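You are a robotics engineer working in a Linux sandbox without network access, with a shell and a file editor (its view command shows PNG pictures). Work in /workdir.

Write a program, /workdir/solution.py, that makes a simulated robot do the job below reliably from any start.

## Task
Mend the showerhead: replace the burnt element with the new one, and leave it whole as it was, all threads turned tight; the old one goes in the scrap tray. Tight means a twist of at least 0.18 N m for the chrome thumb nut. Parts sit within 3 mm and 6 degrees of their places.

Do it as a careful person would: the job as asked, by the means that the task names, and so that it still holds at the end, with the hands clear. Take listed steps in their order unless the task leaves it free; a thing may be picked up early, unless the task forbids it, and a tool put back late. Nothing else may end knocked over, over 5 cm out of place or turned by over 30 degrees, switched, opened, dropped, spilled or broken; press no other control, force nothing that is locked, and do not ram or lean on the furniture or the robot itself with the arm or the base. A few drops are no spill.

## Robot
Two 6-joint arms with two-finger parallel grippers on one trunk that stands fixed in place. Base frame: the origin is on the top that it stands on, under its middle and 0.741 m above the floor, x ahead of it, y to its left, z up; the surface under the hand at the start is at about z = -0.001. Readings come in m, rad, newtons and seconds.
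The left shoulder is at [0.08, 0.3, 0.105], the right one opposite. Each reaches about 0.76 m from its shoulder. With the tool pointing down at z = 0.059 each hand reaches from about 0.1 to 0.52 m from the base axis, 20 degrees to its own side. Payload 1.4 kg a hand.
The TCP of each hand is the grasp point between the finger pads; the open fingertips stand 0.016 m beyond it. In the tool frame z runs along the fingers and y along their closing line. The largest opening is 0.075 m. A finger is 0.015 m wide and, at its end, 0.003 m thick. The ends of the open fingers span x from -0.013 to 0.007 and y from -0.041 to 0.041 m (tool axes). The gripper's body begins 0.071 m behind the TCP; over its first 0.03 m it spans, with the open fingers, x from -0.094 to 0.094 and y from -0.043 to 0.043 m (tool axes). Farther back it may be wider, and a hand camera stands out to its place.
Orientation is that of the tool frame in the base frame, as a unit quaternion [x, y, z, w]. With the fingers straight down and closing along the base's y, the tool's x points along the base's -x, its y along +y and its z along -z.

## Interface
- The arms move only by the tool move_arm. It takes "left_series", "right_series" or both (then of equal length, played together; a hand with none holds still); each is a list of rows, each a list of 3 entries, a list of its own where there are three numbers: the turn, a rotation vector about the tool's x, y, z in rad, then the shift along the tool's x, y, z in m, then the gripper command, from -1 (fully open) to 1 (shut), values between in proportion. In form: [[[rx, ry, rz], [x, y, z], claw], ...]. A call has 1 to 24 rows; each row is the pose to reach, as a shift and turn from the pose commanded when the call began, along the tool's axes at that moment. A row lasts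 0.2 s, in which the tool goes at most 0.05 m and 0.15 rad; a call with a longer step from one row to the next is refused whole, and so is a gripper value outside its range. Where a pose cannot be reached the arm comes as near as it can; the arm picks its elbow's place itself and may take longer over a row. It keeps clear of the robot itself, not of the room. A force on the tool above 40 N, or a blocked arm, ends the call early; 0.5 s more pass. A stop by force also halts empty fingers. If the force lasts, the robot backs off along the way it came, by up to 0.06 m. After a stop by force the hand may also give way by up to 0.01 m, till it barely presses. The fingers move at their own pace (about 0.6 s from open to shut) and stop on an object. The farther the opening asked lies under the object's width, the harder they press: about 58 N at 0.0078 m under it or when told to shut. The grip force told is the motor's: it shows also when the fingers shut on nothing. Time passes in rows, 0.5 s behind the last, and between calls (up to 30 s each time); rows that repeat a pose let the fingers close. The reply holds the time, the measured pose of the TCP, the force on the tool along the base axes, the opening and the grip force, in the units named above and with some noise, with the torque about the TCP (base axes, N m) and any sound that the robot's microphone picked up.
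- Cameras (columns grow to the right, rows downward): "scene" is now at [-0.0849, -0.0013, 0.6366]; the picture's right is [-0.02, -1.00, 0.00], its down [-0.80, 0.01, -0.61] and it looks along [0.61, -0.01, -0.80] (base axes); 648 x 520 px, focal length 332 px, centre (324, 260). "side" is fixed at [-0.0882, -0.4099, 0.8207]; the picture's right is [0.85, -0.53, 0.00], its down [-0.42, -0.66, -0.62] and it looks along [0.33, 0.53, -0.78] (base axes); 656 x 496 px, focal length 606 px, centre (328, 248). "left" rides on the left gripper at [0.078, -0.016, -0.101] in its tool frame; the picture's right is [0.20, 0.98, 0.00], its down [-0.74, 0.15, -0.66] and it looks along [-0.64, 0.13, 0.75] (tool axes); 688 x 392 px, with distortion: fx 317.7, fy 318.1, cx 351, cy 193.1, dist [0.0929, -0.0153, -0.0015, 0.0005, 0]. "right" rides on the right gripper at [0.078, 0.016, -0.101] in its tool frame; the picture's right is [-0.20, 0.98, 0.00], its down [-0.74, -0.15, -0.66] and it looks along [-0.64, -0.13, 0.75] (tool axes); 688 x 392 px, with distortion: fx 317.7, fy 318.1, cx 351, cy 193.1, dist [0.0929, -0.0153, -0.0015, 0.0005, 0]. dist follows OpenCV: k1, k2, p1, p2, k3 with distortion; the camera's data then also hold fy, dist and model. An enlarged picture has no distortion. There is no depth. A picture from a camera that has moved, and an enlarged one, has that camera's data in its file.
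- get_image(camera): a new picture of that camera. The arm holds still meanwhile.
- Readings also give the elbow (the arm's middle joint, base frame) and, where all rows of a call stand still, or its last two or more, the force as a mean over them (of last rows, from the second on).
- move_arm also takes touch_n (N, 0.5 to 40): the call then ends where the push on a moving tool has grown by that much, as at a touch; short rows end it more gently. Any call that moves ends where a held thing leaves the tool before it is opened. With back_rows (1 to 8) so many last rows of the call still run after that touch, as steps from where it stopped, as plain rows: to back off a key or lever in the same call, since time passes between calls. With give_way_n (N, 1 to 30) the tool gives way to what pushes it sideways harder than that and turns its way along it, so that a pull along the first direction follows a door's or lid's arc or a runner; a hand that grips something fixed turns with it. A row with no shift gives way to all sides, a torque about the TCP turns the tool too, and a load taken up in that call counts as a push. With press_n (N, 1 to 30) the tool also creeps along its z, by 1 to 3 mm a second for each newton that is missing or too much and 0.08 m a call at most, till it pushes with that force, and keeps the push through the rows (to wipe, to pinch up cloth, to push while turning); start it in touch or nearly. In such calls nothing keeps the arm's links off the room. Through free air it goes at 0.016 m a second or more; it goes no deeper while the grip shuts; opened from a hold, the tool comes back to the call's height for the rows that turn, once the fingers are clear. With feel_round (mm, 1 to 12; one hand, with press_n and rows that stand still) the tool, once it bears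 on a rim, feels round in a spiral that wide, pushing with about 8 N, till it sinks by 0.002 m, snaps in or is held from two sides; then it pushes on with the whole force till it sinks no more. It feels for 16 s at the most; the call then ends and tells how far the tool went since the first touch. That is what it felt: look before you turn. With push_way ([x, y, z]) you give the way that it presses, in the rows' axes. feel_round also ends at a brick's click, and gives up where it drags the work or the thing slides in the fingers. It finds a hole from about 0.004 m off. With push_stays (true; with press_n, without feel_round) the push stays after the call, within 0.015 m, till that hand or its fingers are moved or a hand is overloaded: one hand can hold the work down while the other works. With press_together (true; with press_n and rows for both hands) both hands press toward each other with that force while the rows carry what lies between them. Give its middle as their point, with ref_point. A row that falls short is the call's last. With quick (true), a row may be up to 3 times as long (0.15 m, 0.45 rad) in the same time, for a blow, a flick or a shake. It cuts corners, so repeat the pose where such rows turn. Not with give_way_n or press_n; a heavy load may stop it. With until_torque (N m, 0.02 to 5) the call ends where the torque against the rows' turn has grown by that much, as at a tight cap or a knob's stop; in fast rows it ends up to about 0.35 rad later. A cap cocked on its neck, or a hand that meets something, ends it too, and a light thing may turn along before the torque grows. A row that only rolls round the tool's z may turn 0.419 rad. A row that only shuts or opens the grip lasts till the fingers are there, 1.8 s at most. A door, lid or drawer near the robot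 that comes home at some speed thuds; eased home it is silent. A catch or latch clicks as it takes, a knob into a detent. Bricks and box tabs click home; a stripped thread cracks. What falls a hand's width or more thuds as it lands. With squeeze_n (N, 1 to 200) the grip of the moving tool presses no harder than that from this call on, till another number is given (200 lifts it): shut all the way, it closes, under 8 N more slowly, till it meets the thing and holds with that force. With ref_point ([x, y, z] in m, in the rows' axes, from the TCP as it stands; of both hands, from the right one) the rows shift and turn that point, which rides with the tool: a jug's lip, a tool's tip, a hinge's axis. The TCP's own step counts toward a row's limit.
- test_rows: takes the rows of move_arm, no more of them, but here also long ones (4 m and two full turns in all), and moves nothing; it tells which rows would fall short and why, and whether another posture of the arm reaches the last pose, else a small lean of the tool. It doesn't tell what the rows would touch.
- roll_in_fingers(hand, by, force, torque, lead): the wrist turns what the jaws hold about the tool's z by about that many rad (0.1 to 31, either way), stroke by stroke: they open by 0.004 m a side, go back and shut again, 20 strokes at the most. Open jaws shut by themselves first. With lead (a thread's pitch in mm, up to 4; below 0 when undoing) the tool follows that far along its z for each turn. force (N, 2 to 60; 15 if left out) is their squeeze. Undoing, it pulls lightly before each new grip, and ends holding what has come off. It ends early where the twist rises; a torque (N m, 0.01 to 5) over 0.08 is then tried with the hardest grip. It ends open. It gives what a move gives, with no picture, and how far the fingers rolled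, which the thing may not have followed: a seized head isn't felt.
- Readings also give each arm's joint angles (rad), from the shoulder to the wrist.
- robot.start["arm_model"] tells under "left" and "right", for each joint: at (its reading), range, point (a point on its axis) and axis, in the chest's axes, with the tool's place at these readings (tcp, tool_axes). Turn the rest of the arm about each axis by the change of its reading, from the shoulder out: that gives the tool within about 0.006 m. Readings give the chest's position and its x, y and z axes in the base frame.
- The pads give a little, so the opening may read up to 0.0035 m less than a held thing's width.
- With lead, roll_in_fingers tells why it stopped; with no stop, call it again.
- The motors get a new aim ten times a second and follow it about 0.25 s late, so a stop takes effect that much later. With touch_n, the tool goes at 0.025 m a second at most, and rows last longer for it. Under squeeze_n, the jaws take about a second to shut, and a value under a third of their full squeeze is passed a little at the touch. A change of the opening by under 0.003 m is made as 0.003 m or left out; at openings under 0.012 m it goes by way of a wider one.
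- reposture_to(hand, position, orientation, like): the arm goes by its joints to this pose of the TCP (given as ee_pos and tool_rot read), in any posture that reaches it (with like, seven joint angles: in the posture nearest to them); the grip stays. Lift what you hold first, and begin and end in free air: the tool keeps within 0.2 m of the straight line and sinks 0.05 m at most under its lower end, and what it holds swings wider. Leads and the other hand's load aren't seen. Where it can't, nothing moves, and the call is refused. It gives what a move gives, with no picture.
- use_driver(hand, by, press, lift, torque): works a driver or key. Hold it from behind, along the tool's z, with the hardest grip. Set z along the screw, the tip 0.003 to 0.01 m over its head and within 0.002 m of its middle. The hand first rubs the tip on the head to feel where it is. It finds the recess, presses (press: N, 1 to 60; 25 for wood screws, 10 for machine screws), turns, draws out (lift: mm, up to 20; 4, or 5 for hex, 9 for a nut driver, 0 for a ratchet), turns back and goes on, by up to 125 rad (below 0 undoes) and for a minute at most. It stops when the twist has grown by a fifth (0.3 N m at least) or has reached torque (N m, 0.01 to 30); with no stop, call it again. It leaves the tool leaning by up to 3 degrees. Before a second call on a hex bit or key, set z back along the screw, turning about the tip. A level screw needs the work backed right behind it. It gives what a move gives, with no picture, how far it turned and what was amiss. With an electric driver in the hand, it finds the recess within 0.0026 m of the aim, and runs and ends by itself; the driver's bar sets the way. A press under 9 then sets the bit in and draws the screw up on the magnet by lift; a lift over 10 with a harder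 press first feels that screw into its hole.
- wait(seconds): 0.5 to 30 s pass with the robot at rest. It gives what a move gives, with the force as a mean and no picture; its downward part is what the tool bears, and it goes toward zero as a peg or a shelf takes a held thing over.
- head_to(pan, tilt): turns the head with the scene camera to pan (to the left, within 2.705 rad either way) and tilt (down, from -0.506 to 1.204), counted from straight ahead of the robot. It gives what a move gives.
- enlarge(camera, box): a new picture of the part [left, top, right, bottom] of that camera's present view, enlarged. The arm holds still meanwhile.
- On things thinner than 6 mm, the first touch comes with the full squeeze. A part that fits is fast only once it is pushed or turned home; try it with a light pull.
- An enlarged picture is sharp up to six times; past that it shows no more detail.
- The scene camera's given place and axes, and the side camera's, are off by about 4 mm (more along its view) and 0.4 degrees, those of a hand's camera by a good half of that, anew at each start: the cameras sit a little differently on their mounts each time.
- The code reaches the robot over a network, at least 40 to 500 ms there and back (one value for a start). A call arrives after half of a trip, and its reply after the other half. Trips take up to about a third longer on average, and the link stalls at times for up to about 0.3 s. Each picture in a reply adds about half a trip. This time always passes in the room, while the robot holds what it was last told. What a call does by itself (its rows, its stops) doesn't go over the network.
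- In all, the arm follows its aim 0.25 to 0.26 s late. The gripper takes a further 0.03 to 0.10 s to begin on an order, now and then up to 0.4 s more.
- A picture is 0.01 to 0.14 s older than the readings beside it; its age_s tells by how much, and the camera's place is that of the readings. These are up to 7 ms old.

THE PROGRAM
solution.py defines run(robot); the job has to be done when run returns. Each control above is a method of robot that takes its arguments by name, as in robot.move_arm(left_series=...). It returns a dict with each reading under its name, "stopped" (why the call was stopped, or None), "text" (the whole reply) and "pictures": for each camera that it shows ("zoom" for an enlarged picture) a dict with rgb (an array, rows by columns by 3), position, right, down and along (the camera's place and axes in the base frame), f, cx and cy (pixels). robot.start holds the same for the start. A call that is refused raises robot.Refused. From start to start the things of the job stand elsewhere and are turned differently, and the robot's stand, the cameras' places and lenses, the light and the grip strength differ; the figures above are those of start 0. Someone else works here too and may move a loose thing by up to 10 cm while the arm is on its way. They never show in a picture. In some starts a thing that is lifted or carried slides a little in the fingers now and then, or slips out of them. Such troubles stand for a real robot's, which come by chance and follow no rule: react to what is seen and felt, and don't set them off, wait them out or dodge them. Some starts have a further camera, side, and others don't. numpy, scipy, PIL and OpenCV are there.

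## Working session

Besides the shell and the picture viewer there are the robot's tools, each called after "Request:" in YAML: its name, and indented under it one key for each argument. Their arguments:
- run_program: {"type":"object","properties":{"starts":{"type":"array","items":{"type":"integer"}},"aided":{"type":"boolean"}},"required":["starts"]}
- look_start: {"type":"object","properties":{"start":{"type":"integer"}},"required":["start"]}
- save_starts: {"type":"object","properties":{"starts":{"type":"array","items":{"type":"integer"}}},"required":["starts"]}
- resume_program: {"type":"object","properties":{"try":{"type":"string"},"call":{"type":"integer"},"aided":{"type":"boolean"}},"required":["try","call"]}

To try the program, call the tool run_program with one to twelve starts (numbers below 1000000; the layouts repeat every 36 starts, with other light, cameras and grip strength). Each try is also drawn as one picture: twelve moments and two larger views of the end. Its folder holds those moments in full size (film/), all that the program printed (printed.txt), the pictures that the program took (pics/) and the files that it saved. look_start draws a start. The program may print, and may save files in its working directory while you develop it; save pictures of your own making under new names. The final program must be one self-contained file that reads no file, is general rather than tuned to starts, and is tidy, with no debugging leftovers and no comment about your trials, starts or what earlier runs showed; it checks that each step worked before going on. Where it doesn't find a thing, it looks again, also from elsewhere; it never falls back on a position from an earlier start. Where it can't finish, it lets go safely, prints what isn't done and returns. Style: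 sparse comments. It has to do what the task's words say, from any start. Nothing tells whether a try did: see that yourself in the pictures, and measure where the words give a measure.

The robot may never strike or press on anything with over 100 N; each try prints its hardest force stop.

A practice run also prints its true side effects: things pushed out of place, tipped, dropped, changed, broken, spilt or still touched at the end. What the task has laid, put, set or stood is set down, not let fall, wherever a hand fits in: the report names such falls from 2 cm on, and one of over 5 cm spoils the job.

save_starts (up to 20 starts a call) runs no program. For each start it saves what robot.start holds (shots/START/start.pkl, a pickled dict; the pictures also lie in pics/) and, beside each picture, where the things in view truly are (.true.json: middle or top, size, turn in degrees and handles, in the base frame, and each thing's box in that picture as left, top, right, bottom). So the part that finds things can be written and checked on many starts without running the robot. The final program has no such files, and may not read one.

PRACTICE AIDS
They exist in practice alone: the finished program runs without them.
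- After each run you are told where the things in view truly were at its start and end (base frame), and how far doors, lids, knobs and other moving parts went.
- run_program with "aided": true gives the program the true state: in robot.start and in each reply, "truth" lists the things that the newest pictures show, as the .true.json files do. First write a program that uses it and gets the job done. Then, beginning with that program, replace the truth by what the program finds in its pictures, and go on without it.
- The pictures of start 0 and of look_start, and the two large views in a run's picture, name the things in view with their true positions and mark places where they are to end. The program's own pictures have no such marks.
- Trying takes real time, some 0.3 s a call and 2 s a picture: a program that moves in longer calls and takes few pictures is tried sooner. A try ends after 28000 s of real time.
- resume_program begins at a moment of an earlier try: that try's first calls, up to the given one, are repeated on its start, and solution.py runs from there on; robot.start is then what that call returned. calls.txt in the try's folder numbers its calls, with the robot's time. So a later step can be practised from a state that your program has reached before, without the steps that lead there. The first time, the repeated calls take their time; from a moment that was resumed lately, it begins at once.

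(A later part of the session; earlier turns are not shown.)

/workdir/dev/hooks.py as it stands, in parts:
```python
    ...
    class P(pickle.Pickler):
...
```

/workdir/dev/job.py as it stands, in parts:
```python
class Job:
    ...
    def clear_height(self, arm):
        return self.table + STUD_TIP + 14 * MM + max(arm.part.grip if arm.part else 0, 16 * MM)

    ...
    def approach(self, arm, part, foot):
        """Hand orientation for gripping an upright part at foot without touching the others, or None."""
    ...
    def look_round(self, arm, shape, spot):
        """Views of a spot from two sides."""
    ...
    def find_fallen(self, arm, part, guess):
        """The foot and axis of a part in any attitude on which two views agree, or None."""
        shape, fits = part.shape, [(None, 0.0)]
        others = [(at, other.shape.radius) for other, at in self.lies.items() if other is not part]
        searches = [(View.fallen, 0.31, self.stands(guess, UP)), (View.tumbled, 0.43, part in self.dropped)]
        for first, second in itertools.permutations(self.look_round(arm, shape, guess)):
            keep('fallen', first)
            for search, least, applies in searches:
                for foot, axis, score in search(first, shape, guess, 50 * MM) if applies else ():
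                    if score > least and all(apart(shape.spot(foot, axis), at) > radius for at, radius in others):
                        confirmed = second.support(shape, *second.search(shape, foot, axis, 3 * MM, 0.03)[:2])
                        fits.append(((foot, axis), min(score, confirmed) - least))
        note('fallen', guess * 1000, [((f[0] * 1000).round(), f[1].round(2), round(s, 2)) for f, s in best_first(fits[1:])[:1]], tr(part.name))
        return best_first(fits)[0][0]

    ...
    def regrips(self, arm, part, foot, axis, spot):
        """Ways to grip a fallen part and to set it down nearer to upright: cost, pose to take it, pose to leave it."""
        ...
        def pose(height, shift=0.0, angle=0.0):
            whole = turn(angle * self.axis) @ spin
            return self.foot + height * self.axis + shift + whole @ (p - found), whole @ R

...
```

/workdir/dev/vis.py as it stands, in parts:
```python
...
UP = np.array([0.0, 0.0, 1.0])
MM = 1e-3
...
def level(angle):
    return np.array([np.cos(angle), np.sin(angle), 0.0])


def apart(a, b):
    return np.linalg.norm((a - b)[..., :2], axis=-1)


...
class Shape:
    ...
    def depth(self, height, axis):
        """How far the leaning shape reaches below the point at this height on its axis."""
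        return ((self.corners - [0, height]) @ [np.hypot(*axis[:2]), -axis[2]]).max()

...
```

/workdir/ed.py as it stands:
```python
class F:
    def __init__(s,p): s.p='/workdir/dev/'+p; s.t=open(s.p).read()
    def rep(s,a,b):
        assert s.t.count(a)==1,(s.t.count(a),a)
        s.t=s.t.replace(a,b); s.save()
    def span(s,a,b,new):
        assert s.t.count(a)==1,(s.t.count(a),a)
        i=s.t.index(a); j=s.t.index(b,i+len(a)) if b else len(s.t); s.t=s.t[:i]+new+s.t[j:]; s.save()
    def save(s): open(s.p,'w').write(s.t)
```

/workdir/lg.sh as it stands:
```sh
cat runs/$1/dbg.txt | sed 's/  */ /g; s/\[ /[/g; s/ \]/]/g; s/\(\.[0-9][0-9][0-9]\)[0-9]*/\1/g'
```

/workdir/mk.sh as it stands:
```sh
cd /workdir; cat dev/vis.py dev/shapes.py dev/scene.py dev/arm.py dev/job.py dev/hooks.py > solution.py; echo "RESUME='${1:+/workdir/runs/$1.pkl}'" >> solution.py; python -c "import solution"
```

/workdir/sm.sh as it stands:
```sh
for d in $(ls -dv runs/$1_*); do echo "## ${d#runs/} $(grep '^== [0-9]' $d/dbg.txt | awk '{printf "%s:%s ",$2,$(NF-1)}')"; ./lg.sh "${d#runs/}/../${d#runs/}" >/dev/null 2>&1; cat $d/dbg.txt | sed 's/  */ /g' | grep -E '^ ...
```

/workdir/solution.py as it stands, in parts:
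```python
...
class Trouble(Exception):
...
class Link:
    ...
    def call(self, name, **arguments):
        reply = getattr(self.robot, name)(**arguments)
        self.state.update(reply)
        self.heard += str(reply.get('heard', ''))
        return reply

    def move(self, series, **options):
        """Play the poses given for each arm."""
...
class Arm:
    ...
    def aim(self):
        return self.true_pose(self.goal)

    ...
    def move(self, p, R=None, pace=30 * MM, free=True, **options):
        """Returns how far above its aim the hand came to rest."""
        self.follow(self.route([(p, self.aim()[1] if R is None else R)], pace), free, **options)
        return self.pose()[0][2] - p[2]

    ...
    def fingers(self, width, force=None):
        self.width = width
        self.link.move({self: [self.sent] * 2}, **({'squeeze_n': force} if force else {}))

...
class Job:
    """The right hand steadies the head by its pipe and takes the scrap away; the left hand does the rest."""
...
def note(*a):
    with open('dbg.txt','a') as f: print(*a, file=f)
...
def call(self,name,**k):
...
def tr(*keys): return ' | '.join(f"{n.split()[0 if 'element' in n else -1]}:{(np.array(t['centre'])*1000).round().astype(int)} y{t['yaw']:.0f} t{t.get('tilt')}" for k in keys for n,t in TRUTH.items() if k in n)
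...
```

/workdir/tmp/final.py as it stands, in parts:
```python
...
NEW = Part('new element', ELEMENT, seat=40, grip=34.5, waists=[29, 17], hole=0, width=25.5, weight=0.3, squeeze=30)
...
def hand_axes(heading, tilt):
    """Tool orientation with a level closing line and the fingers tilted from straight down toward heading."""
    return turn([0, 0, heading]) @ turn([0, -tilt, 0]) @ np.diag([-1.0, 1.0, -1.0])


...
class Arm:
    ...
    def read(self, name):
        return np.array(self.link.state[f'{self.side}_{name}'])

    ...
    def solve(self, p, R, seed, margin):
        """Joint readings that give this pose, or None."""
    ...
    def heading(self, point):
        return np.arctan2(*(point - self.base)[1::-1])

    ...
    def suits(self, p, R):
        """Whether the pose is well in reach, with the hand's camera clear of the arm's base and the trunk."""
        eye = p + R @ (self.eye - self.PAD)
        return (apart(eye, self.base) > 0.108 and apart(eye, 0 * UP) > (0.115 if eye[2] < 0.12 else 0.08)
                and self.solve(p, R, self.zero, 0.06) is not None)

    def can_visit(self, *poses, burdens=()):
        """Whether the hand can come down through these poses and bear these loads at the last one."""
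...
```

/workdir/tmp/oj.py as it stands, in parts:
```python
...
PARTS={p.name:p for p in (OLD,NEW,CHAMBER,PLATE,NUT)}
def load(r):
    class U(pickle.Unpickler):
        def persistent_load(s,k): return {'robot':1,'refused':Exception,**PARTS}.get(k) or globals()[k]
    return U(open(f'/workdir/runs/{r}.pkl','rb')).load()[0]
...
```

```bash
cd /workdir && ./sm.sh 053 170
```

```text
## 053_start19 0:0 1:67 2:69 3:92 4:136 5:342 6:382 7:415 8:508 9:620 10:681 11:763 12:1026 13:1063 
stance [-142. -121. 0. -31. 20. -117. -9. 45. 17.]
stance [-142. -121. 0. -31. 20. -117. -9. 45. 17.]
MOVED virtual 508 new element [276. 262. 6.] [294. 355. 6.] False
MOVED 544 new element [0.282, 0.27, 0.021] [0.327, 0.316, 0.021] 0
MOVED virtual 620 heating chamber [371. 233. 3.] [276. 255. 3.] False
MOVED virtual 681 spray plate [223. 94. -0.] [301. 95. -0.] True
MOVED virtual 763 thumb nut [337. 106. -0.] [249. 149. -0.] True
STOP 998 stopped in row 4 (left hand): the torque grew by the amount asked [0.3481, -0.02, 0.1196] [0.3039, -0.097, 0.0416]
== DONE 1065
## 053_start21 0:0 1:70 2:72 3:81 4:90 5:286 6:329 7:363 8:467 9:560 10:638 11:698 12:976 13:990 
stance [-84. -84. 0. 6. 20. -80. 29. 49. 23.]
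stance [-84. -84. 0. 6. 20. -80. 29. 49. 23.]
MOVED virtual 467 new element [281. 275. 1.] [343. 312. 1.] False
MOVED virtual 560 heating chamber [225. 105. -5.] [277. 174. -5.] True
MOVED virtual 638 spray plate [339. 475. -5.] [303. 404. -5.] False
MOVED virtual 698 thumb nut [353. 232. -3.] [427. 180. -3.] False
STOP 951 stopped in row 3 (left hand): the torque grew by the amount asked [0.3695, 0.0466, 0.1155] [0.3735, -0.0495, 0.0239]
== DONE 992
## 053_start23 0:0 1:74 2:76 3:85 4:94 5:271 6:313 7:345 8:442 
stance [-81. -85. 0. 5. 20. -81. 28. 59. 23.]
stance [-81. -85. 0. 5. 20. -81. 28. 59. 23.]
MOVED virtual 442 new element [223. 345. -1.] [319. 340. -1.] False
STOP 478 stopped in row 8 (left hand): the held thing left the tool [0.2195, 0.3421, 0.1203] [0.1924, -0.5205, 0.1853]
TROUBLE 478 put_on Stopped('stopped in row 8 (left hand): the held thing left the tool'
TROUBLE 483 put_on ValueError('not enough values to unpack (expected 2, got 0)'
TROUBLE 486 put_on ValueError('not enough values to unpack (expected 2, got 0)'
TROUBLE 489 put_on ValueError('not enough values to unpack (expected 2, got 0)'
TROUBLE 492 put_on ValueError('not enough values to unpack (expected 2, got 0)'
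TROUBLE 495 put_on ValueError('not enough values to unpack (expected 2, got 0)'
== FAIL Traceback (most recent call last):
ValueError: not enough values to unpack (expected 2, got 0)
## 053_start25 0:0 1:67 2:69 3:88 4:126 5:310 6:349 7:383 8:476 9:560 10:627 11:688 12:982 13:1017 
stance [-114. -103. 0. -13. 20. -99. 10. 56. 17.]
stance [-114. -103. 0. -13. 20. -99. 10. 56. 17.]
MOVED virtual 476 new element [259. 257. 5.] [307. 344. 5.] False
MOVED virtual 560 heating chamber [350. 213. 1.] [434. 219. 1.] False
MOVED virtual 627 spray plate [331. 432. -2.] [257. 425. -2.] False
MOVED virtual 688 thumb nut [396. 87. -1.] [436. 162. -1.] False
STOP 948 stopped in row 3 (left hand): the torque grew by the amount asked [0.2747, 0.0058, 0.1205] [0.2598, -0.0769, 0.0341]
== DONE 1019
## 053_start27 0:0 1:70 2:72 3:81 4:90 5:271 6:310 7:343 8:437 
stance [-88. -88. 0. 2. 20. -84. 25. 70. 17.]
stance [-88. -88. 0. 2. 20. -83. 25. 70. 17.]
MOVED virtual 437 new element [228. 279. 4.] [302. 243. 4.] True
TROUBLE 452 put_on ValueError('not enough values to unpack (expected 2, got 0)'
TROUBLE 469 put_on ValueError('not enough values to unpack (expected 2, got 0)'
TROUBLE 486 put_on ValueError('not enough values to unpack (expected 2, got 0)'
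TROUBLE 503 put_on ValueError('not enough values to unpack (expected 2, got 0)'
TROUBLE 520 put_on ValueError('not enough values to unpack (expected 2, got 0)'
TROUBLE 537 put_on ValueError('not enough values to unpack (expected 2, got 0)'
== FAIL Traceback (most recent call last):
ValueError: not enough values to unpack (expected 2, got 0)
## 053_start29 0:0 1:67 2:69 3:78 4:87 5:284 6:326 7:358 8:454 
stance [-82. -85. 0. 5. 25. -81. 28. 49. 17.]
stance [-82. -85. 0. 5. 25. -81. 28. 49. 17.]
MOVED virtual 454 new element [246. 259. 7.] [295. 321. 7.] True
TROUBLE 473 put_on ValueError('not enough values to unpack (expected 2, got 1)'
TROUBLE 495 put_on ValueError('not enough values to unpack (expected 2, got 1)'
TROUBLE 516 put_on ValueError('not enough values to unpack (expected 2, got 1)'
TROUBLE 537 put_on ValueError('not enough values to unpack (expected 2, got 1)'
TROUBLE 558 put_on ValueError('not enough values to unpack (expected 2, got 1)'
TROUBLE 579 put_on ValueError('not enough values to unpack (expected 2, got 1)'
== FAIL Traceback (most recent call last):
ValueError: not enough values to unpack (expected 2, got 1)
## 053_start31 0:0 1:68 2:70 3:87 4:124 5:305 6:348 7:382 8:473 9:567 10:632 11:696 12:970 13:983 
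stance [-119. -112. 0. -22. 20. -108. 1. 47. 17.]
stance [-119. -112. 0. -22. 20. -108. 1. 47. 17.]
MOVED virtual 473 new element [246. 204. 3.] [281. 270. 3.] True
MOVED virtual 567 heating chamber [327. 166. -1.] [268. 113. -1.] False
MOVED virtual 632 spray plate [351. 388. -7.] [283. 363. -7.] False
MOVED virtual 696 thumb nut [309. 492. -5.] [325. 577. -5.] False
STOP 943 stopped in row 18 (left hand): the torque grew by the amount asked [0.3168, -0.0477, 0.1209] [0.2842, -0.1219, 0.0359]
== DONE 985
## 053_start33 0:0 1:74 2:76 3:85 4:94 5:286 6:328 7:363 8:464 9:559 10:622 11:689 12:966 13:980 
stance [-91. -91. 0. -1. 20. -86. 22. 57. 23.]
stance [-91. -91. 0. -1. 20. -86. 22. 57. 23.]
MOVED virtual 464 new element [262. 374. 6.] [308. 463. 6.] True
MOVED virtual 559 heating chamber [334. 323. 4.] [384. 237. 4.] False
MOVED virtual 622 spray plate [399. 538. 0.] [369. 625. 0.] False
MOVED virtual 689 thumb nut [420. 210. 0.] [420. 298. 0.] False
STOP 943 stopped in row 3 (left hand): the torque grew by the amount asked [0.3207, 0.113, 0.118] [0.3239, 0.0127, 0.0309]
== DONE 982
## 053_start34 0:0 1:67 2:69 3:100 4:149 5:336 6:374 7:407 8:500 9:577 10:643 11:711 12:989 13:1026 
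stance [-135. -108. 0. -18. 20. -104. 5. 55. 17.]
stance [-135. -108. 0. -18. 20. -104. 5. 55. 17.]
MOVED virtual 500 new element [254. 329. 3.] [308. 261. 3.] False
MOVED virtual 577 heating chamber [358. 471. -5.] [445. 488. -5.] False
MOVED virtual 643 spray plate [350. 290. -1.] [413. 322. -1.] False
MOVED virtual 711 thumb nut [382. 147. -5.] [352. 227. -5.] False
STOP 958 stopped in row 3 (left hand): the torque grew by the amount asked [0.3036, 0.0611, 0.1148] [0.2795, -0.0351, 0.0361]
== DONE 1028
## 053_start35 0:0 1:71 2:73 3:82 4:115 5:334 6:377 7:411 8:510 9:592 10:665 11:733 12:1034 13:1074 
stance [-50. -89. 9. -8. 34. -94. 3. 43. 17.]
stance [-50. -89. 9. -8. 34. -94. 3. 43. 17.]
MOVED virtual 510 new element [262. 69. 8.] [179. 96. 8.] True
MOVED virtual 592 heating chamber [322. 152. 2.] [389. 179. 2.] True
MOVED virtual 665 spray plate [363. 314. -2.] [358. 393. -2.] False
MOVED virtual 733 thumb nut [338. 429. -2.] [363. 362. -2.] False
STOP 1004 stopped in row 6 (left hand): the torque grew by the amount asked [0.2779, -0.0967, 0.1183] [0.2802, -0.1901, 0.0302]
MOVED 1065 shower head body [0.28, -0.127, 0.053] [0.298, -0.118, 0.053] 0
== DONE 1076
```

```bash
cd /workdir; cat dev/arm.py
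```

```text
class Trouble(Exception):
    pass


class Stopped(Trouble):
    pass


def turn_between(a, b):
    """Rotation vector from orientation a to orientation b, in base axes."""
    return Rot.from_matrix(b @ a.T).as_rotvec()


def between(start, end, pace, spin, least=0.0):
    """Evenly spaced poses after start, up to end."""
    swing = turn_between(start[1], end[1])
    n = int(max(np.linalg.norm(end[0] - start[0]) / pace, np.linalg.norm(swing) / spin, least)) + 1
    return [(start[0] + t * (end[0] - start[0]), turn(t * swing) @ start[1]) for t in np.arange(1, n + 1) / n]


def hand_axes(heading, tilt):
    """Tool orientation with a level closing line and the fingers tilted from straight down toward heading."""
    return turn([0, 0, heading]) @ turn([0, -tilt, 0]) @ np.diag([-1.0, 1.0, -1.0])


class Link:
    """The robot and its newest readings."""

    def __init__(self, robot):
        self.robot = robot
        self.state = dict(robot.start)
        self.heard = ''

    def call(self, name, **arguments):
        reply = getattr(self.robot, name)(**arguments)
        self.state.update(reply)
        self.heard += str(reply.get('heard', ''))
        return reply

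    def move(self, series, **options):
        """Play the poses given for each arm."""
        for arm, poses in series.items():
            options.update(arm.rows(poses))
        reply = self.call('move_arm', **options)
        short = 'out of reach' in reply['text']
        for arm, poses in series.items():
            arm.sent = poses[-1]
            if reply['stopped'] or short:
                arm.give_in(strained=not reply['stopped'])
        if reply['stopped']:
            raise Stopped(reply['stopped'])
        if short:
            note('SHORT', [(k, v) for k, v in reply.items() if 'out of reach' in k])
            raise Trouble('a move fell short')

    def enlarge(self, camera, pinhole, point, radius):
        """Enlarged picture of a ball given in the camera's axes."""
        size = np.array(pinhole['rgb'].shape[1::-1], float)
        depth = max(point[2], 0.03)
        half = size * np.clip(pinhole['f'] * radius / depth / size[1], 0.07, 0.5)
        middle = np.clip(pinhole['f'] * point[:2] / depth + [pinhole['cx'], pinhole['cy']], half, size - half)
        box = np.r_[middle - half, middle + half].round(1).clip(0, np.r_[size, size])
        return self.call('enlarge', camera=camera, box=box.tolist())['pictures']['zoom']


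class Camera:
    """A camera that stands still. Its shift brings it into agreement with the arms."""

    def __init__(self, link, name):
        self.link, self.name, self.shift = link, name, np.zeros(3)
        self.pinhole = link.call('get_image', camera=name)['pictures'][name]

    def look(self, point, radius):
        eye, axes = camera_pose(self.pinhole)
        picture = self.link.enlarge(self.name, self.pinhole, axes @ (point - eye - self.shift), radius)
        return View(picture, shift=self.shift)


class Arm:
    """One arm. Its poses are those of the fingertip pads, with the readings corrected by the calibration."""

    JOINTS = [0, 1, 3, 4, 5, 6]
    FRICTION = np.array([8, 8.4, 8.4, 24, 20, 15]) * 1e-3
    STIFFNESS = np.array([80, 80, 80, 10, 10, 10])
    SCATTER = np.array([1, 1.2, 1.2, 1.5, 1.5, 10]) * 1e-3
    OPEN, SWING, PAD, CLEAR_SIGHT = 75 * MM, 0.35, 7 * MM * UP, np.array([-0.46, 0, 0.89])
    BLADE = np.array([(6.3, 8), (-4.5, 8), (-22, -11), (-41, -31), (-60, -52), (-95, -62), (-97, -78),
                      (6.3, -78), (6.3, -58), (6.3, -36), (6.3, -14), (-30, -55)]) * MM

    def __init__(self, link, side):
        self.link, self.side = link, side
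        model = link.state['arm_model'][side]
        chest = np.array(link.state['chest position'])
        self.zero, self.limits, self.axes, points = (np.array(model[k])[self.JOINTS]
                                                     for k in ('at', 'range', 'axis', 'point'))
        self.axes, self.points = unit(self.axes), points + chest
        self.tool = np.array(model['tcp']) + chest, Rot.from_matrix(np.transpose(model['tool_axes'])).as_matrix()
        self.base = self.points[0] * [1, 1, 0]
        self.pinhole = link.state['pictures'][side]
        eye, axes = camera_pose(self.pinhole)
        self.eye, self.sight = (eye - self.read('ee_pos')) @ self.tool[1], axes @ self.tool[1]
        self.mount = np.zeros(3)
        self.error = np.zeros(8)
        self.learnt = np.zeros((2, 6))
        self.burden = 0.0
        self.goal = self.zero.copy()
        self.sent = self.tool
        self.width = self.OPEN
        self.part = None

    def read(self, name):
        return np.array(self.link.state[f'{self.side}_{name}'])

    def chain(self, q):
        spin, shift, axes, points = np.eye(3), np.zeros(3), [], []
        for axis, point, step in zip(self.axes, self.points, turn(self.axes * (q - self.zero)[:, None])):
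            axes.append(spin @ axis)
            points.append(spin @ point + shift)
            spin, shift = spin @ step, shift + spin @ (point - step @ point)
        return spin @ self.tool[0] + shift, spin @ self.tool[1], np.array(axes), np.array(points)

    def jacobian(self, q, tip=np.zeros(3)):
        p, _, axes, points = self.chain(q)
        return np.vstack([np.cross(axes, p + tip - points).T, axes.T])

    def load(self, q):
        """Joint torques from the arm's own weight."""
        p, _, axes, points = self.chain(q)
        masses = [(1.2, points[2], 2), (1.0, points[3], 3), (0.9, (2 * points[5] + p) / 3, 6)]
        return -9.8 * sum(m * np.cross(axes, at - points)[:, 2] * (np.arange(6) < n) for m, at, n in masses)

    def drag(self, q):
        """How far each joint's command must lead it to stop at q, moving backward and forward."""
        load = self.load(q)
        bias = self.burden * self.jacobian(q)[2] / self.STIFFNESS - 0.0007 * load
        return bias + np.outer([-1, 1], self.FRICTION + 0.0025 * abs(load)) + self.learnt

    def learn(self, way, miss, gain):
        """Correct the leads by what the joints that moved have missed."""
        self.learnt += gain * miss * abs(way) * np.where(np.outer([-1, 1], way) > 0, 1, 0.3)
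        self.learnt = self.learnt.clip(-0.018, 0.018)

    def true_pose(self, q):
        p, R = self.chain(q + self.error[:6] + self.load(q) * np.repeat(self.error[6:], 3))[:2]
        return p + R @ self.PAD, R

    def solve(self, p, R, seed, margin):
        """Joint readings that give this pose, or None."""
        q = np.array(seed)
        for _ in range(40):
            p1, R1 = self.true_pose(q)
            miss = np.r_[p - p1, turn_between(R1, R)]
            if np.abs(miss).max() < 2e-5:
                return q if np.all((q > self.limits[:, 0] + margin) & (q < self.limits[:, 1] - margin)) else None
            jac = self.jacobian(q)
            step = np.linalg.solve(jac.T @ jac + 1e-5 * np.eye(6), jac.T @ miss)
            q += step * min(1, 0.4 / np.abs(step).max())
        return None

    def joints(self):
        """Joint readings, sharpened by the finer reading of the TCP."""
        q = self.read('joint angles')[self.JOINTS]
        return q + np.linalg.pinv(self.jacobian(q)[:3]) @ (self.read('ee_pos') - self.chain(q)[0])

    def pose(self):
        return self.true_pose(self.joints())

    def aim(self):
        return self.true_pose(self.goal)

    def heading(self, point):
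        return np.arctan2(*(point - self.base)[1::-1])

    def correction(self, q):
        """Turn and shift from the camera's pose as read to its true one."""
        (p0, R0), (p1, R1) = self.chain(q)[:2], self.true_pose(q)
        return R1 @ R0.T, p1 + R1 @ (self.mount - self.PAD) - R1 @ R0.T @ p0

    def picture(self, point, radius):
        p, R = self.pose()
        seen_at = self.sight @ ((point - p) @ R + self.PAD - self.eye - self.mount)
        return self.link.enlarge(self.side, self.pinhole, seen_at, radius)

    def look(self, point, radius):
        return View(self.picture(point, radius), *self.correction(self.joints()))

    def find_mount(self):
        """Find how the camera sits on the hand from the open fingers in its view."""
        p, R = self.chain(self.joints())[:2]
        view = View(self.picture(self.pose()[0], 40 * MM), R.T, -p @ R)
        shift, _, score = view.search(Fingertips(), np.zeros(3), UP, 8 * MM, 1e-5, np.arange(-9, 10, 3) * MM)
        if score > 0.4:
            self.mount = -shift
        return score > 0.4

    def rows(self, poses):
        p0, R0 = self.sent
        claw = float(1 - 2 * self.width / self.OPEN)
        rows = [[(turn_between(R0, R) @ R0).tolist(), ((p - p0) @ R0).tolist(), claw] for p, R in poses]
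        return {f'{self.side}_series': rows}

    def give_in(self, strained=False):
        """Take up the pose at which a move broke off; motors that still strain tell where they aim."""
        self.goal = self.joints()
        torques = np.r_[self.read('force'), self.read('torque')] @ self.jacobian(self.goal)
        self.sent = self.chain(self.goal - strained * torques / self.STIFFNESS)[:2]

    def play(self, path, **options):
        poses = [self.sent]
        for q in path:
            poses += between(poses[-1], self.chain(q)[:2], 48 * MM, 0.148)
        for i in range(1, len(poses), 24):
            self.link.move({self: poses[i:i + 24]}, **options)

    def unhindered(self, path):
        """Whether the robot's own body leaves room for this joint path."""
        poses = [self.chain(q)[:2] for q in path[::-(len(path) // 24 + 1)][::-1]]
        return 'fall short' not in self.link.call('test_rows', **self.rows(poses))['text']

    def reposture(self, p, R):
        """Go by the joints, which also makes the commanded pose known."""
        q = self.reach(p, R, self.zero)
        p, R = self.chain(q)[:2]
        reply = self.link.call('reposture_to', hand=self.side, position=p.tolist(),
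                               orientation=Rot.from_matrix(R).as_quat().tolist(), like=np.insert(q, 2, 0).tolist())
        self.goal, self.sent = q, (p, R)
        if reply['stopped']:
            self.give_in()
            raise Trouble(reply['stopped'])

    def reach(self, p, R, seed):
        """Joints for this pose, with the fingers tilted outward as far as the wrist needs."""
        for extra in np.arange(0, 0.8, 0.04):
            q = self.solve(p, turn(-extra * level(self.heading(p) + np.pi / 2)) @ R, seed, 0.035)
            if q is not None:
                return q
        raise Trouble(f'the {self.side} arm cannot reach {np.round(p, 3)}')

    def route(self, poses, pace=30 * MM):
        """Joint path through the poses, bending round the arm's base."""
        path, start = [self.goal], self.aim()
        for p, R in poses:
            swing = self.heading(p) - self.heading(start[0])
            back = turn(-swing * UP)
            least = max(np.linalg.norm(p - start[0]) / pace, np.linalg.norm(turn_between(start[1], R)) / 0.13)
            steps = between((start[0] - self.base, start[1]), (back @ (p - self.base), back @ R), pace, 0.13, least)
            for i, (p1, R1) in enumerate(steps, 1):
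                forth = turn(swing * i / len(steps) * UP)
                path.append(self.reach(self.base + forth @ p1, forth @ R1, path[-1]))
            start = p, R
        return path

    def hull(self, p, R, opening):
        """Points on the fingers and round the camera."""
        x, z = self.BLADE.T
        outer = opening / 2 + np.minimum(5.4 * MM - 0.3 * z, 23 * MM)
        camera = self.eye - self.PAD + list(itertools.product((-17 * MM, 17 * MM), repeat=3))
        return p + np.vstack([np.c_[x, outer, z], np.c_[x, -outer, z], camera]) @ R.T

    def suits(self, p, R):
        """Whether the pose is well in reach, with the hand's camera clear of the arm's base and the trunk."""
        eye = p + R @ (self.eye - self.PAD)
        return (apart(eye, self.base) > 0.108 and apart(eye, 0 * UP) > (0.115 if eye[2] < 0.12 else 0.08)
                and self.solve(p, R, self.zero, 0.06) is not None)

    def can_visit(self, *poses, burdens=()):
        """Whether the hand can come down through these poses and bear these loads at the last one."""
        if not all(self.suits(*pose) for pose in poses):
            return False
        p, R = poses[0]
        try:
            path = self.route([(np.r_[p[:2], max(p[2], 0.15)], R), *poses], 60 * MM)
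        except Trouble:
            return False
        loaded = [path[-1] + burden * self.jacobian(path[-1])[2] / self.STIFFNESS for burden in burdens]
        return self.unhindered(path) and all(self.unhindered(path + [q]) for q in loaded)

    def follow(self, path, free=True, **options):
        """Run a joint path, leading each joint by its friction, and come to rest in the middle of the dead band."""
        if np.abs(np.subtract(path, path[0])).max() > 0.1 and not self.unhindered(path):
            raise Trouble(f'the {self.side} arm has no room to move')
        rows, lead = [], np.zeros(6)
        for before, q in zip(path, path[1:]):
            way = np.clip((q - before) * (len(path) - 1) / 0.004, -1, 1)
            lead += np.clip(way - lead, -0.5, 0.5)
            back, forth = self.drag(q)
            rows.append(q + (back * (1 - lead) + forth * (1 + lead)) / 2)
        rows += [q + (back * (1 - way) + forth * (1 + way)) / 2] * 4 + [q + (back + forth) / 2]
        self.goal, start = q, self.joints()
        self.play(rows, **options)
        if free:
            end = self.joints()
            self.learn(np.trunc(way) * (abs(end - start) > 0.004), q - end, 0.5)

    def move(self, p, R=None, pace=30 * MM, free=True, **options):
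        """Returns how far above its aim the hand came to rest."""
        self.follow(self.route([(p, self.aim()[1] if R is None else R)], pace), free, **options)
        return self.pose()[0][2] - p[2]

    def sidle(self, p, R, drop=0.0):
        """Come to the pose from the left, so that the base joint's play always lies the same way."""
        self.move(p + 6 * MM * level(self.heading(p) + np.pi / 2) + drop * UP, R, 8 * MM)
        self.move(p, R, 3 * MM)

    def trim(self, tolerance=1 * MM, tip=np.zeros(3), tries=10):
        """Nudge the fewest joints past their friction till the point at tip from the hand is where it is aimed."""
        weight, learnt = np.array([1, 1, 0.4, 0.04, 0.04, 0.02]), self.learnt.copy()
        for _ in range(tries):
            q = self.joints()
            jac = self.jacobian(q, tip) * weight[:, None]
            miss = jac @ (self.goal - q)
            if np.linalg.norm(miss) < tolerance:
                return True
            plans = []
            for used in itertools.islice(itertools.product((0, 1), repeat=6), 1, None):
                step = np.linalg.lstsq(jac * used, miss, rcond=None)[0] * used
                scatter = ((jac * used * self.SCATTER) ** 2).sum()
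                plans.append((((jac @ step - miss) ** 2).sum() + scatter, step))
            step = min(plans, key=lambda plan: plan[0])[1]
            back, forth = self.drag(q)
            middle = (back + forth) / 2
            self.play([q + step + np.select([step > 0, step < 0], [forth, back], middle)] * 5 + [q + step + middle])
            moved = self.joints() - q
            self.learn(np.sign(step), step - moved + 0.0015 * np.sign(step) * (abs(moved) < abs(step) / 3), 0.7)
        self.learnt = learnt
        return False

    def fingers(self, width, force=None):
        self.width = width
        self.link.move({self: [self.sent] * 2}, **({'squeeze_n': force} if force else {}))

    def grips(self, width):
        return self.width == 0 and abs(self.read('grip_width') - width) < 4.5 * MM
```

```bash
cd /workdir && sed -n '/def look_round/,/def stands/p' dev_old7/job.py; cat tmp/oj.py; sed -n 476,484p runs/053_start23/calls.txt | cut -c1-220; sed -n 449,453p runs/053_start27/calls.txt | cut -c1-220
```

```text
    def look_round(self, arm, shape, spot):
        """Views of a spot from two sides."""
        height = max(self.clear_height(arm) - spot[2], 0.11)
        arm.fingers(arm.OPEN)
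        for side in (-1, 1):
            for offset, tilt in itertools.product((0.25, 0.6, 1.0, 1.4), (0.2, 0.35, 0.5)):
                R = hand_axes(arm.heading(spot) + side * offset, tilt)
                stalk, ray = R @ (arm.eye - arm.PAD), R @ arm.CLEAR_SIGHT
                p = spot - stalk + ray * (height + stalk[2]) / ray[2]
                if arm.can_visit((p, R)):
                    self.travel(arm, p, R)
                    yield arm.look(spot + shape.height / 2 * UP, shape.radius + 70 * MM)
                    break

    def find_fallen(self, arm, part, guess):
        """The foot and axis of a part in any attitude on which two views agree, or None."""
        shape = part.shape
        others = [at for other, at in self.lies.items() if other is not part]
        views = list(self.look_round(arm, shape, guess))
        searches = [(View.fallen, 0.42), (View.tumbled, 0.47)][int(guess[2] > self.table + 20 * MM):]
        keep('fallen', views[0]), keep('fallen', views[-1])
        for search, least in searches:
            fits = best_first((foot, axis, min(score, second.search(shape, foot, axis, 3 * MM, 0.03)[2]))
                              for first, second in itertools.permutations(views)
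                              for foot, axis, score in search(first, shape, guess, 50 * MM)
                              if all(apart(shape.spot(foot, axis), at) > 12 * MM for at in others))
            note('fallen', guess * 1000, [((f * 1000).round(), a.round(2), round(s, 2)) for f, a, s in fits[:1]], [round(f[2], 2) for f in fits[:8]], tr(part.name))
            if fits and fits[0][2] > least:
                return fits[0][:2]
        return None

    def stands(self, foot, axis):
exec(open('/workdir/tmp/ov.py').read())
def note(*a): pass
def tr(*a): return ''
PARTS={p.name:p for p in (OLD,NEW,CHAMBER,PLATE,NUT)}
def load(r):
    class U(pickle.Unpickler):
        def persistent_load(s,k): return {'robot':1,'refused':Exception,**PARTS}.get(k) or globals()[k]
    return U(open(f'/workdir/runs/{r}.pkl','rb')).load()[0]
Arm.unhindered=lambda s,p:True
476 724.8 s move_arm
477 725.0 s test_rows
478 727.5 s move_arm
479 728.8 s move_arm
480 730.8 s move_arm
481 731.8 s move_arm
482 733.0 s move_arm
483 734.5 s move_arm
484 735.6 s move_arm
449 881.0 s reposture_to
450 881.5 s enlarge
451 883.1 s enlarge
452 887.6 s move_arm
453 889.2 s move_arm
```

```bash
cd /workdir && cat tmp/ov.py; cat > tmp/t20.py <<'EOF'
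exec(open('/workdir/tmp/oj.py').read())
job=load('053_start27/c8'); arm=job.left
print(arm.base, arm.limits, arm.error, job.clear_height(arm))
spot=np.array([.228,.279,.004])
height=max(job.clear_height(arm)-spot[2],.11)
for side in (-1,1):
    for offset,tilt in itertools.product((0.25,0.6,1.0,1.4),(0.2,0.35,0.5)):
        R=hand_axes(arm.heading(spot)+side*offset,tilt)
        stalk,ray=R@(arm.eye-arm.PAD),R@arm.CLEAR_SIGHT
        p=spot-stalk+ray*(height+stalk[2])/ray[2]
        eye=p+stalk
        print(side,offset,tilt,p.round(3),round(apart(eye,arm.base),3),arm.solve(p,R,arm.zero,-9),arm.suits(p,R))
EOF
python tmp/t20.py
```

```text
import pickle,glob,sys
exec(open('/workdir/solution.py').read().split('import pickle, time')[0])
np.set_printoptions(precision=2,suppress=True,linewidth=200)
def get(r,n):
    return next(x for x in pickle.load(open(f'/workdir/runs/{r}/views.pkl','rb')) if x[0].endswith(f' {n}'))
def tfoot(T):
    b=T['shower head body']; return np.array(b['centre'])-.028*level(np.radians(b['yaw']))-.055*UP
def draw(im,v,shape,f,ax,c):
    for q in v.outline(shape,f,ax,5)[1]: cv2.circle(im,tuple(q.round().astype(int)),0,c,1)
def crop(im,v,p,w,h,s):
    c=v.pixels(p).astype(int); im=np.pad(im,((300,300),(300,300),(0,0))); c+=300
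    return cv2.resize(im[c[1]-h:c[1]+h,c[0]-w:c[0]+w],None,fx=s,fy=s,interpolation=cv2.INTER_CUBIC)[::-1,::-1]
[0.06 0.3  0.  ] [[-2.58  3.02]
 [-1.54  2.06]
 [ 0.03  3.05]
 [-1.54  1.54]
 [ 0.03  3.11]
 [-2.06  2.06]] [-0.02  0.    0.01  0.01 -0.    0.04 -0.   -0.  ] 0.14078987931064862
-1 0.25 0.2 [0.16 0.32 0.14] 0.046 [-0.18 -0.68  2.15  1.48  1.47 -0.61] False
-1 0.25 0.35 [0.12 0.34 0.14] 0.077 [-0.73 -0.83  2.19  1.61  1.26 -1.14] False
-1 0.25 0.5 [0.08 0.35 0.14] 0.129 [-1.85 -0.67  2.19  1.94  1.19 -2.36] False
-1 0.6 0.2 [0.18 0.35 0.14] 0.105 [-0.3  -0.57  2.11  1.48  1.4  -1.08] False
-1 0.6 0.35 [0.15 0.37 0.14] 0.131 [-0.8  -0.61  2.13  1.59  1.22 -1.58] False
-1 0.6 0.5 [0.11 0.4  0.14] 0.175 [-1.39 -0.45  2.09  1.77  1.16 -2.24] False
-1 1.0 0.2 [0.21 0.36 0.14] 0.169 [-0.32 -0.43  2.04  1.49  1.37 -1.51] False
-1 1.0 0.35 [0.19 0.39 0.14] 0.198 [-0.7  -0.38  2.02  1.58  1.24 -1.91] False
-1 1.0 0.5 [0.17 0.44 0.14] 0.242 [-1.07 -0.19  1.92  1.71  1.18 -2.32] False
-1 1.4 0.2 [0.24 0.36 0.14] 0.227 [-0.27 -0.3   1.96  1.51  1.38 -1.87] False
-1 1.4 0.35 [0.24 0.4  0.14] 0.261 [-0.56 -0.17  1.87  1.61  1.27 -2.17] False
-1 1.4 0.5 [0.24 0.45 0.14] 0.307 [-0.81  0.05  1.7   1.74  1.23 -2.46] False
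1 0.25 0.2 [0.14 0.28 0.14] 0.046 [ 0.18 -0.73  2.17  1.49  1.63  0.24] False
1 0.25 0.35 [0.11 0.28 0.14] 0.077 [ 0.66 -0.95  2.21  1.61  1.81  0.69] False
1 0.25 0.5 [0.06 0.27 0.14] 0.129 [ 2.52 -0.72  2.22  2.07  1.81  2.64] False
1 0.6 0.2 [0.15 0.26 0.14] 0.105 [ 0.44 -0.68  2.15  1.52  1.73  0.84] False
1 0.6 0.35 [0.12 0.24 0.14] 0.131 [ 1.08 -0.73  2.17  1.67  1.92  1.49] False
1 0.6 0.5 [0.07 0.22 0.14] 0.175 [ 1.84 -0.54  2.14  1.87  1.94  2.32] False
1 1.0 0.2 [0.16 0.23 0.14] 0.169 [ 0.59 -0.55  2.1   1.54  1.77  1.4 ] False
1 1.0 0.35 [0.14 0.2  0.14] 0.198 [ 1.06 -0.48  2.08  1.65  1.9   1.89] False
1 1.0 0.5 [0.11 0.16 0.14] 0.242 [ 1.47 -0.27  1.98  1.77  1.93  2.35] False
1 1.4 0.2 [0.19 0.2  0.14] 0.227 [ 0.61 -0.41  2.03  1.56  1.76  1.83] False
1 1.4 0.35 [0.18 0.17 0.14] 0.261 [ 0.94 -0.26  1.95  1.65  1.86  2.18] False
1 1.4 0.5 [0.17 0.12 0.14] 0.307 [ 1.19 -0.02  1.78  1.77  1.89  2.47] False
```

```bash
cd /workdir && cat > tmp/t21.py <<'EOF'
exec(open('/workdir/tmp/oj.py').read())
from multiprocessing import Pool
job=load('053_start27/c8'); arm=job.left
def count(a):
    spot,offs,tilts=a
    height=max(job.clear_height(arm)-spot[2],.11); n=0
    for side in (-1,1):
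        for offset,tilt in itertools.product(offs,tilts):
            R=hand_axes(arm.heading(spot)+side*offset,tilt)
            stalk,ray=R@(arm.eye-arm.PAD),R@arm.CLEAR_SIGHT
            p=spot-stalk+ray*(height+stalk[2])/ray[2]
            if arm.can_visit((p,R)): n+=1; break
    return n
xs=np.arange(.54,.0,-.03); ys=np.arange(.66,-.25,-.03)
with Pool(8) as P:
    A=[np.reshape(P.map(count,[(np.array([x,y,0.]),(0.25,0.6,1.0,1.4),t) for x in xs for y in ys]),(len(xs),-1)) for t in ((0.2,0.35,0.5),(0.2,0.05,0.35,-0.1,0.5,0.7))]
for i,x in enumerate(xs): print(f'{x:.2f}',*[''.join(map(str,a[i])) for a in A])
EOF
nproc; time python tmp/t21.py
```

```text
2
0.54 2222222222222222222222222222210 2222222222222222222222222222222
0.51 2222222222222222222222222222221 2222222222222222222222222222222
0.48 2222222222222222222222222222222 2222222222222222222222222222222
0.45 2222222222222222222222222222222 2222222222222222222222222222222
0.42 2222222222222222222222222222222 2222222222222222222222222222222
0.39 2222222222222222222222222222222 2222222222222222222222222222222
0.36 2222222222222222222222222222222 2222222222222222222222222222222
0.33 2222222222222222222222222222222 2222222222222222222222222222222
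0.30 2222222222222222222222222222222 2222222222222222222222222222222
0.27 2222222222222222222222222222222 2222222222222222222222222222222
0.24 2222222222211122222222222222222 2222222222221222222222222222222
0.21 2222222220000000222222222222222 2222222221111111222222222222222
0.18 2222222200000000022222222222212 2222222211000001122222222222222
0.15 2222222000000000002222222222221 2222222110000000112222222222222
0.12 2222222000000000002222222222211 2222222100000000012222222222222
0.09 2222221000000000001222222222222 2222222100000000012222222222222
0.06 2222221000000000001222222222222 2222221100000000011222222222222
0.03 2222221000000000001222222222222 2222222100000000002222222222222
-0.00 2222222000000000002222222222222 2222222100000000012222222222222
real	0m36.533s
user	1m10.916s
sys	0m0.183s
```

```bash
cd /workdir && cat > tmp/t21.py <<'EOF'
exec(open('/workdir/tmp/oj.py').read())
from multiprocessing import Pool
job=load('053_start27/c8'); arm=job.left; job.lies={}; job.foot=np.array([1.,0,0])
def count(spot):
    height=max(job.clear_height(arm)-spot[2],.11); n=[]
    for side in (-1,1):
        for aside,offset,tilt in itertools.product((0,.45),(0.25,0.6,1.0,1.4),(0.2,0.05,0.35,0.5)):
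            R=hand_axes(arm.heading(spot)+side*offset,tilt)
            stalk,ray=R@(arm.eye-arm.PAD),R@(arm.CLEAR_SIGHT+[0,side*aside,0])
            p=spot-stalk+ray*(height+stalk[2])/ray[2]
            if arm.can_visit((p,R)): n.append(p); break
    return len(n), int(job.approach(arm,NEW,spot) is not None)
xs=np.arange(.30,.0,-.02); ys=np.arange(.6,0,-.02)
with Pool(2) as P:
    A=np.reshape(P.map(count,[np.array([x,y,0.]) for x in xs for y in ys]),(len(xs),-1,2))
for i,x in enumerate(xs): print(f'{x:.2f}',*[''.join(map(str,A[i,:,k])) for k in (0,1)])
EOF
time python tmp/t21.py
```

```text
0.30 222222222222222222222222222222 111111111111111111111111111111
0.28 222222222222222222222222222222 111111111111111111111111111111
0.26 222222222222222222222222222222 111111111111111111111111111111
0.24 222222222222222222222222222222 111111111111111111111111111111
0.22 222222222222222222222222222222 111111111111111111111111111111
0.20 222222222222222222222222222222 111111111111111111111111111111
0.18 222222222222222222222222222222 111111111111111111111111111111
0.16 222222222222222222222222222222 111111111111110001111111111111
0.14 222222222222222222222222222222 111111111111000000011111111111
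0.12 222222222222222122222222222222 111111111110000000001111111111
0.10 222222222222211111222222222222 111111111110000000001111111111
0.08 222222222222210001222222222222 111111111100000000000111111111
0.06 222222222222110001122222222222 111111111100000000000111111111
0.04 222222222222110001222222222222 111111111100000000000111111111
0.02 222222222222200001222222222222 111111111110000000001111111111
real	0m30.112s
user	0m55.532s
sys	0m0.440s
```

```bash
cd /workdir && cat > tmp/e.py <<'EOF'
from ed import F
f=F('job.py')
f.rep("""            for offset, tilt in itertools.product((0.25, 0.6, 1.0, 1.4), (0.2, 0.35, 0.5)):
                R = hand_axes(arm.heading(spot) + side * offset, tilt)
                stalk, ray = R @ (arm.eye - arm.PAD), R @ arm.CLEAR_SIGHT
""","""            for askance, offset, tilt in itertools.product((0, 0.45), (0.25, 0.6, 1.0, 1.4), (0.2, 0.05, 0.35, 0.5)):
                R = hand_axes(arm.heading(spot) + side * offset, tilt)
                stalk, ray = R @ (arm.eye - arm.PAD), R @ (arm.CLEAR_SIGHT + [0, side * askance, 0])
""")
f.rep("""        for first, second in itertools.permutations(self.look_round(arm, shape, guess)):
""","""        views = list(self.look_round(arm, shape, guess))
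        for first, second in zip(views, views[::-1]):
""")
EOF
PYTHONPATH=. python tmp/e.py; ./mk.sh; cat > tmp/t22.py <<'EOF'
exec(open('/workdir/tmp/oj.py').read())
from multiprocessing import Pool
job=load('053_start27/c8'); arm=job.left; job.lies={}; job.foot=np.array([.3,0,0])
def ok(a):
    part,r,ang=a; part=PARTS[part]
    at=arm.base+r*level(0.1)+(job.table+.004)*UP; axis=level(ang)
    foot=at+part.shape.depth(part.shape.height/2,axis)*UP-part.shape.height/2*axis
    spot=np.array([.35,.4,job.table])
    suits = functools.cache(lambda *pose: arm.suits(np.array(pose[:3]), np.reshape(pose[3:], (3, 3))))
    for cost, *poses in sorted(job.regrips(arm, part, foot, axis, spot), key=lambda way: way[0]):
        if (cost < np.inf and all(suits(*p, *R.flat) for p, R in poses) and all(arm.can_visit((p + 45 * MM * UP, R), (p, R)) for p, R in poses)):
            return round(float((poses[1][1]@poses[0][1].T@axis)[2]),1)
    return None
with Pool(2) as P:
    for r in (.13,.16,.2):
        print(r,P.map(ok,[('new element',r,a) for a in np.arange(0,6.2,np.pi/4)]))
EOF
time python tmp/t22.py
```

```text
0.13 [1.0, 1.0, 0.9, 0.0, -0.0, 0.0, 0.9, 1.0]
0.16 [1.0, 1.0, 1.0, 1.0, -0.0, 1.0, 1.0, 1.0]
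0.2 [0.9, 1.0, 1.0, 1.0, 0.8, 1.0, 1.0, 1.0]
real	0m39.144s
user	0m57.650s
sys	0m0.160s
```

```bash
cd /workdir && cat > dev/x6.py <<'EOF'

_lift=Job.lift; DROPPED=[]
def lift(self,arm,part):
    rng=np.random.default_rng(NCALL[0]+int(self.foot[0]*1e5))
    if len(DROPPED)<3 and part not in DROPPED and rng.random()<(.6 if part is NEW else .25):
        DROPPED.append(part)
        arm.part, arm.burden = part, part.weight
        self.lies.pop(part, None)
        if part in self.stack: self.stack.remove(part)
        p=arm.aim()[0]; h=rng.uniform(.3,1)*(self.clear_height(arm)-p[2])
        arm.move(p+h*UP,pace=12*MM,free=False)
        arm.fingers(part.width+8*MM); self.link.call('wait',seconds=.5); arm.fingers(0)
        note('MOVED drop',NCALL[0],part.name,round(h*1000),tr(part.name))
        raise Trouble('dropped')
    return _lift(self,arm,part)
Job.lift=lift
EOF
./mk.sh && cat dev/x6.py >> solution.py && python -c "import solution"
```

```text
(no output)
```

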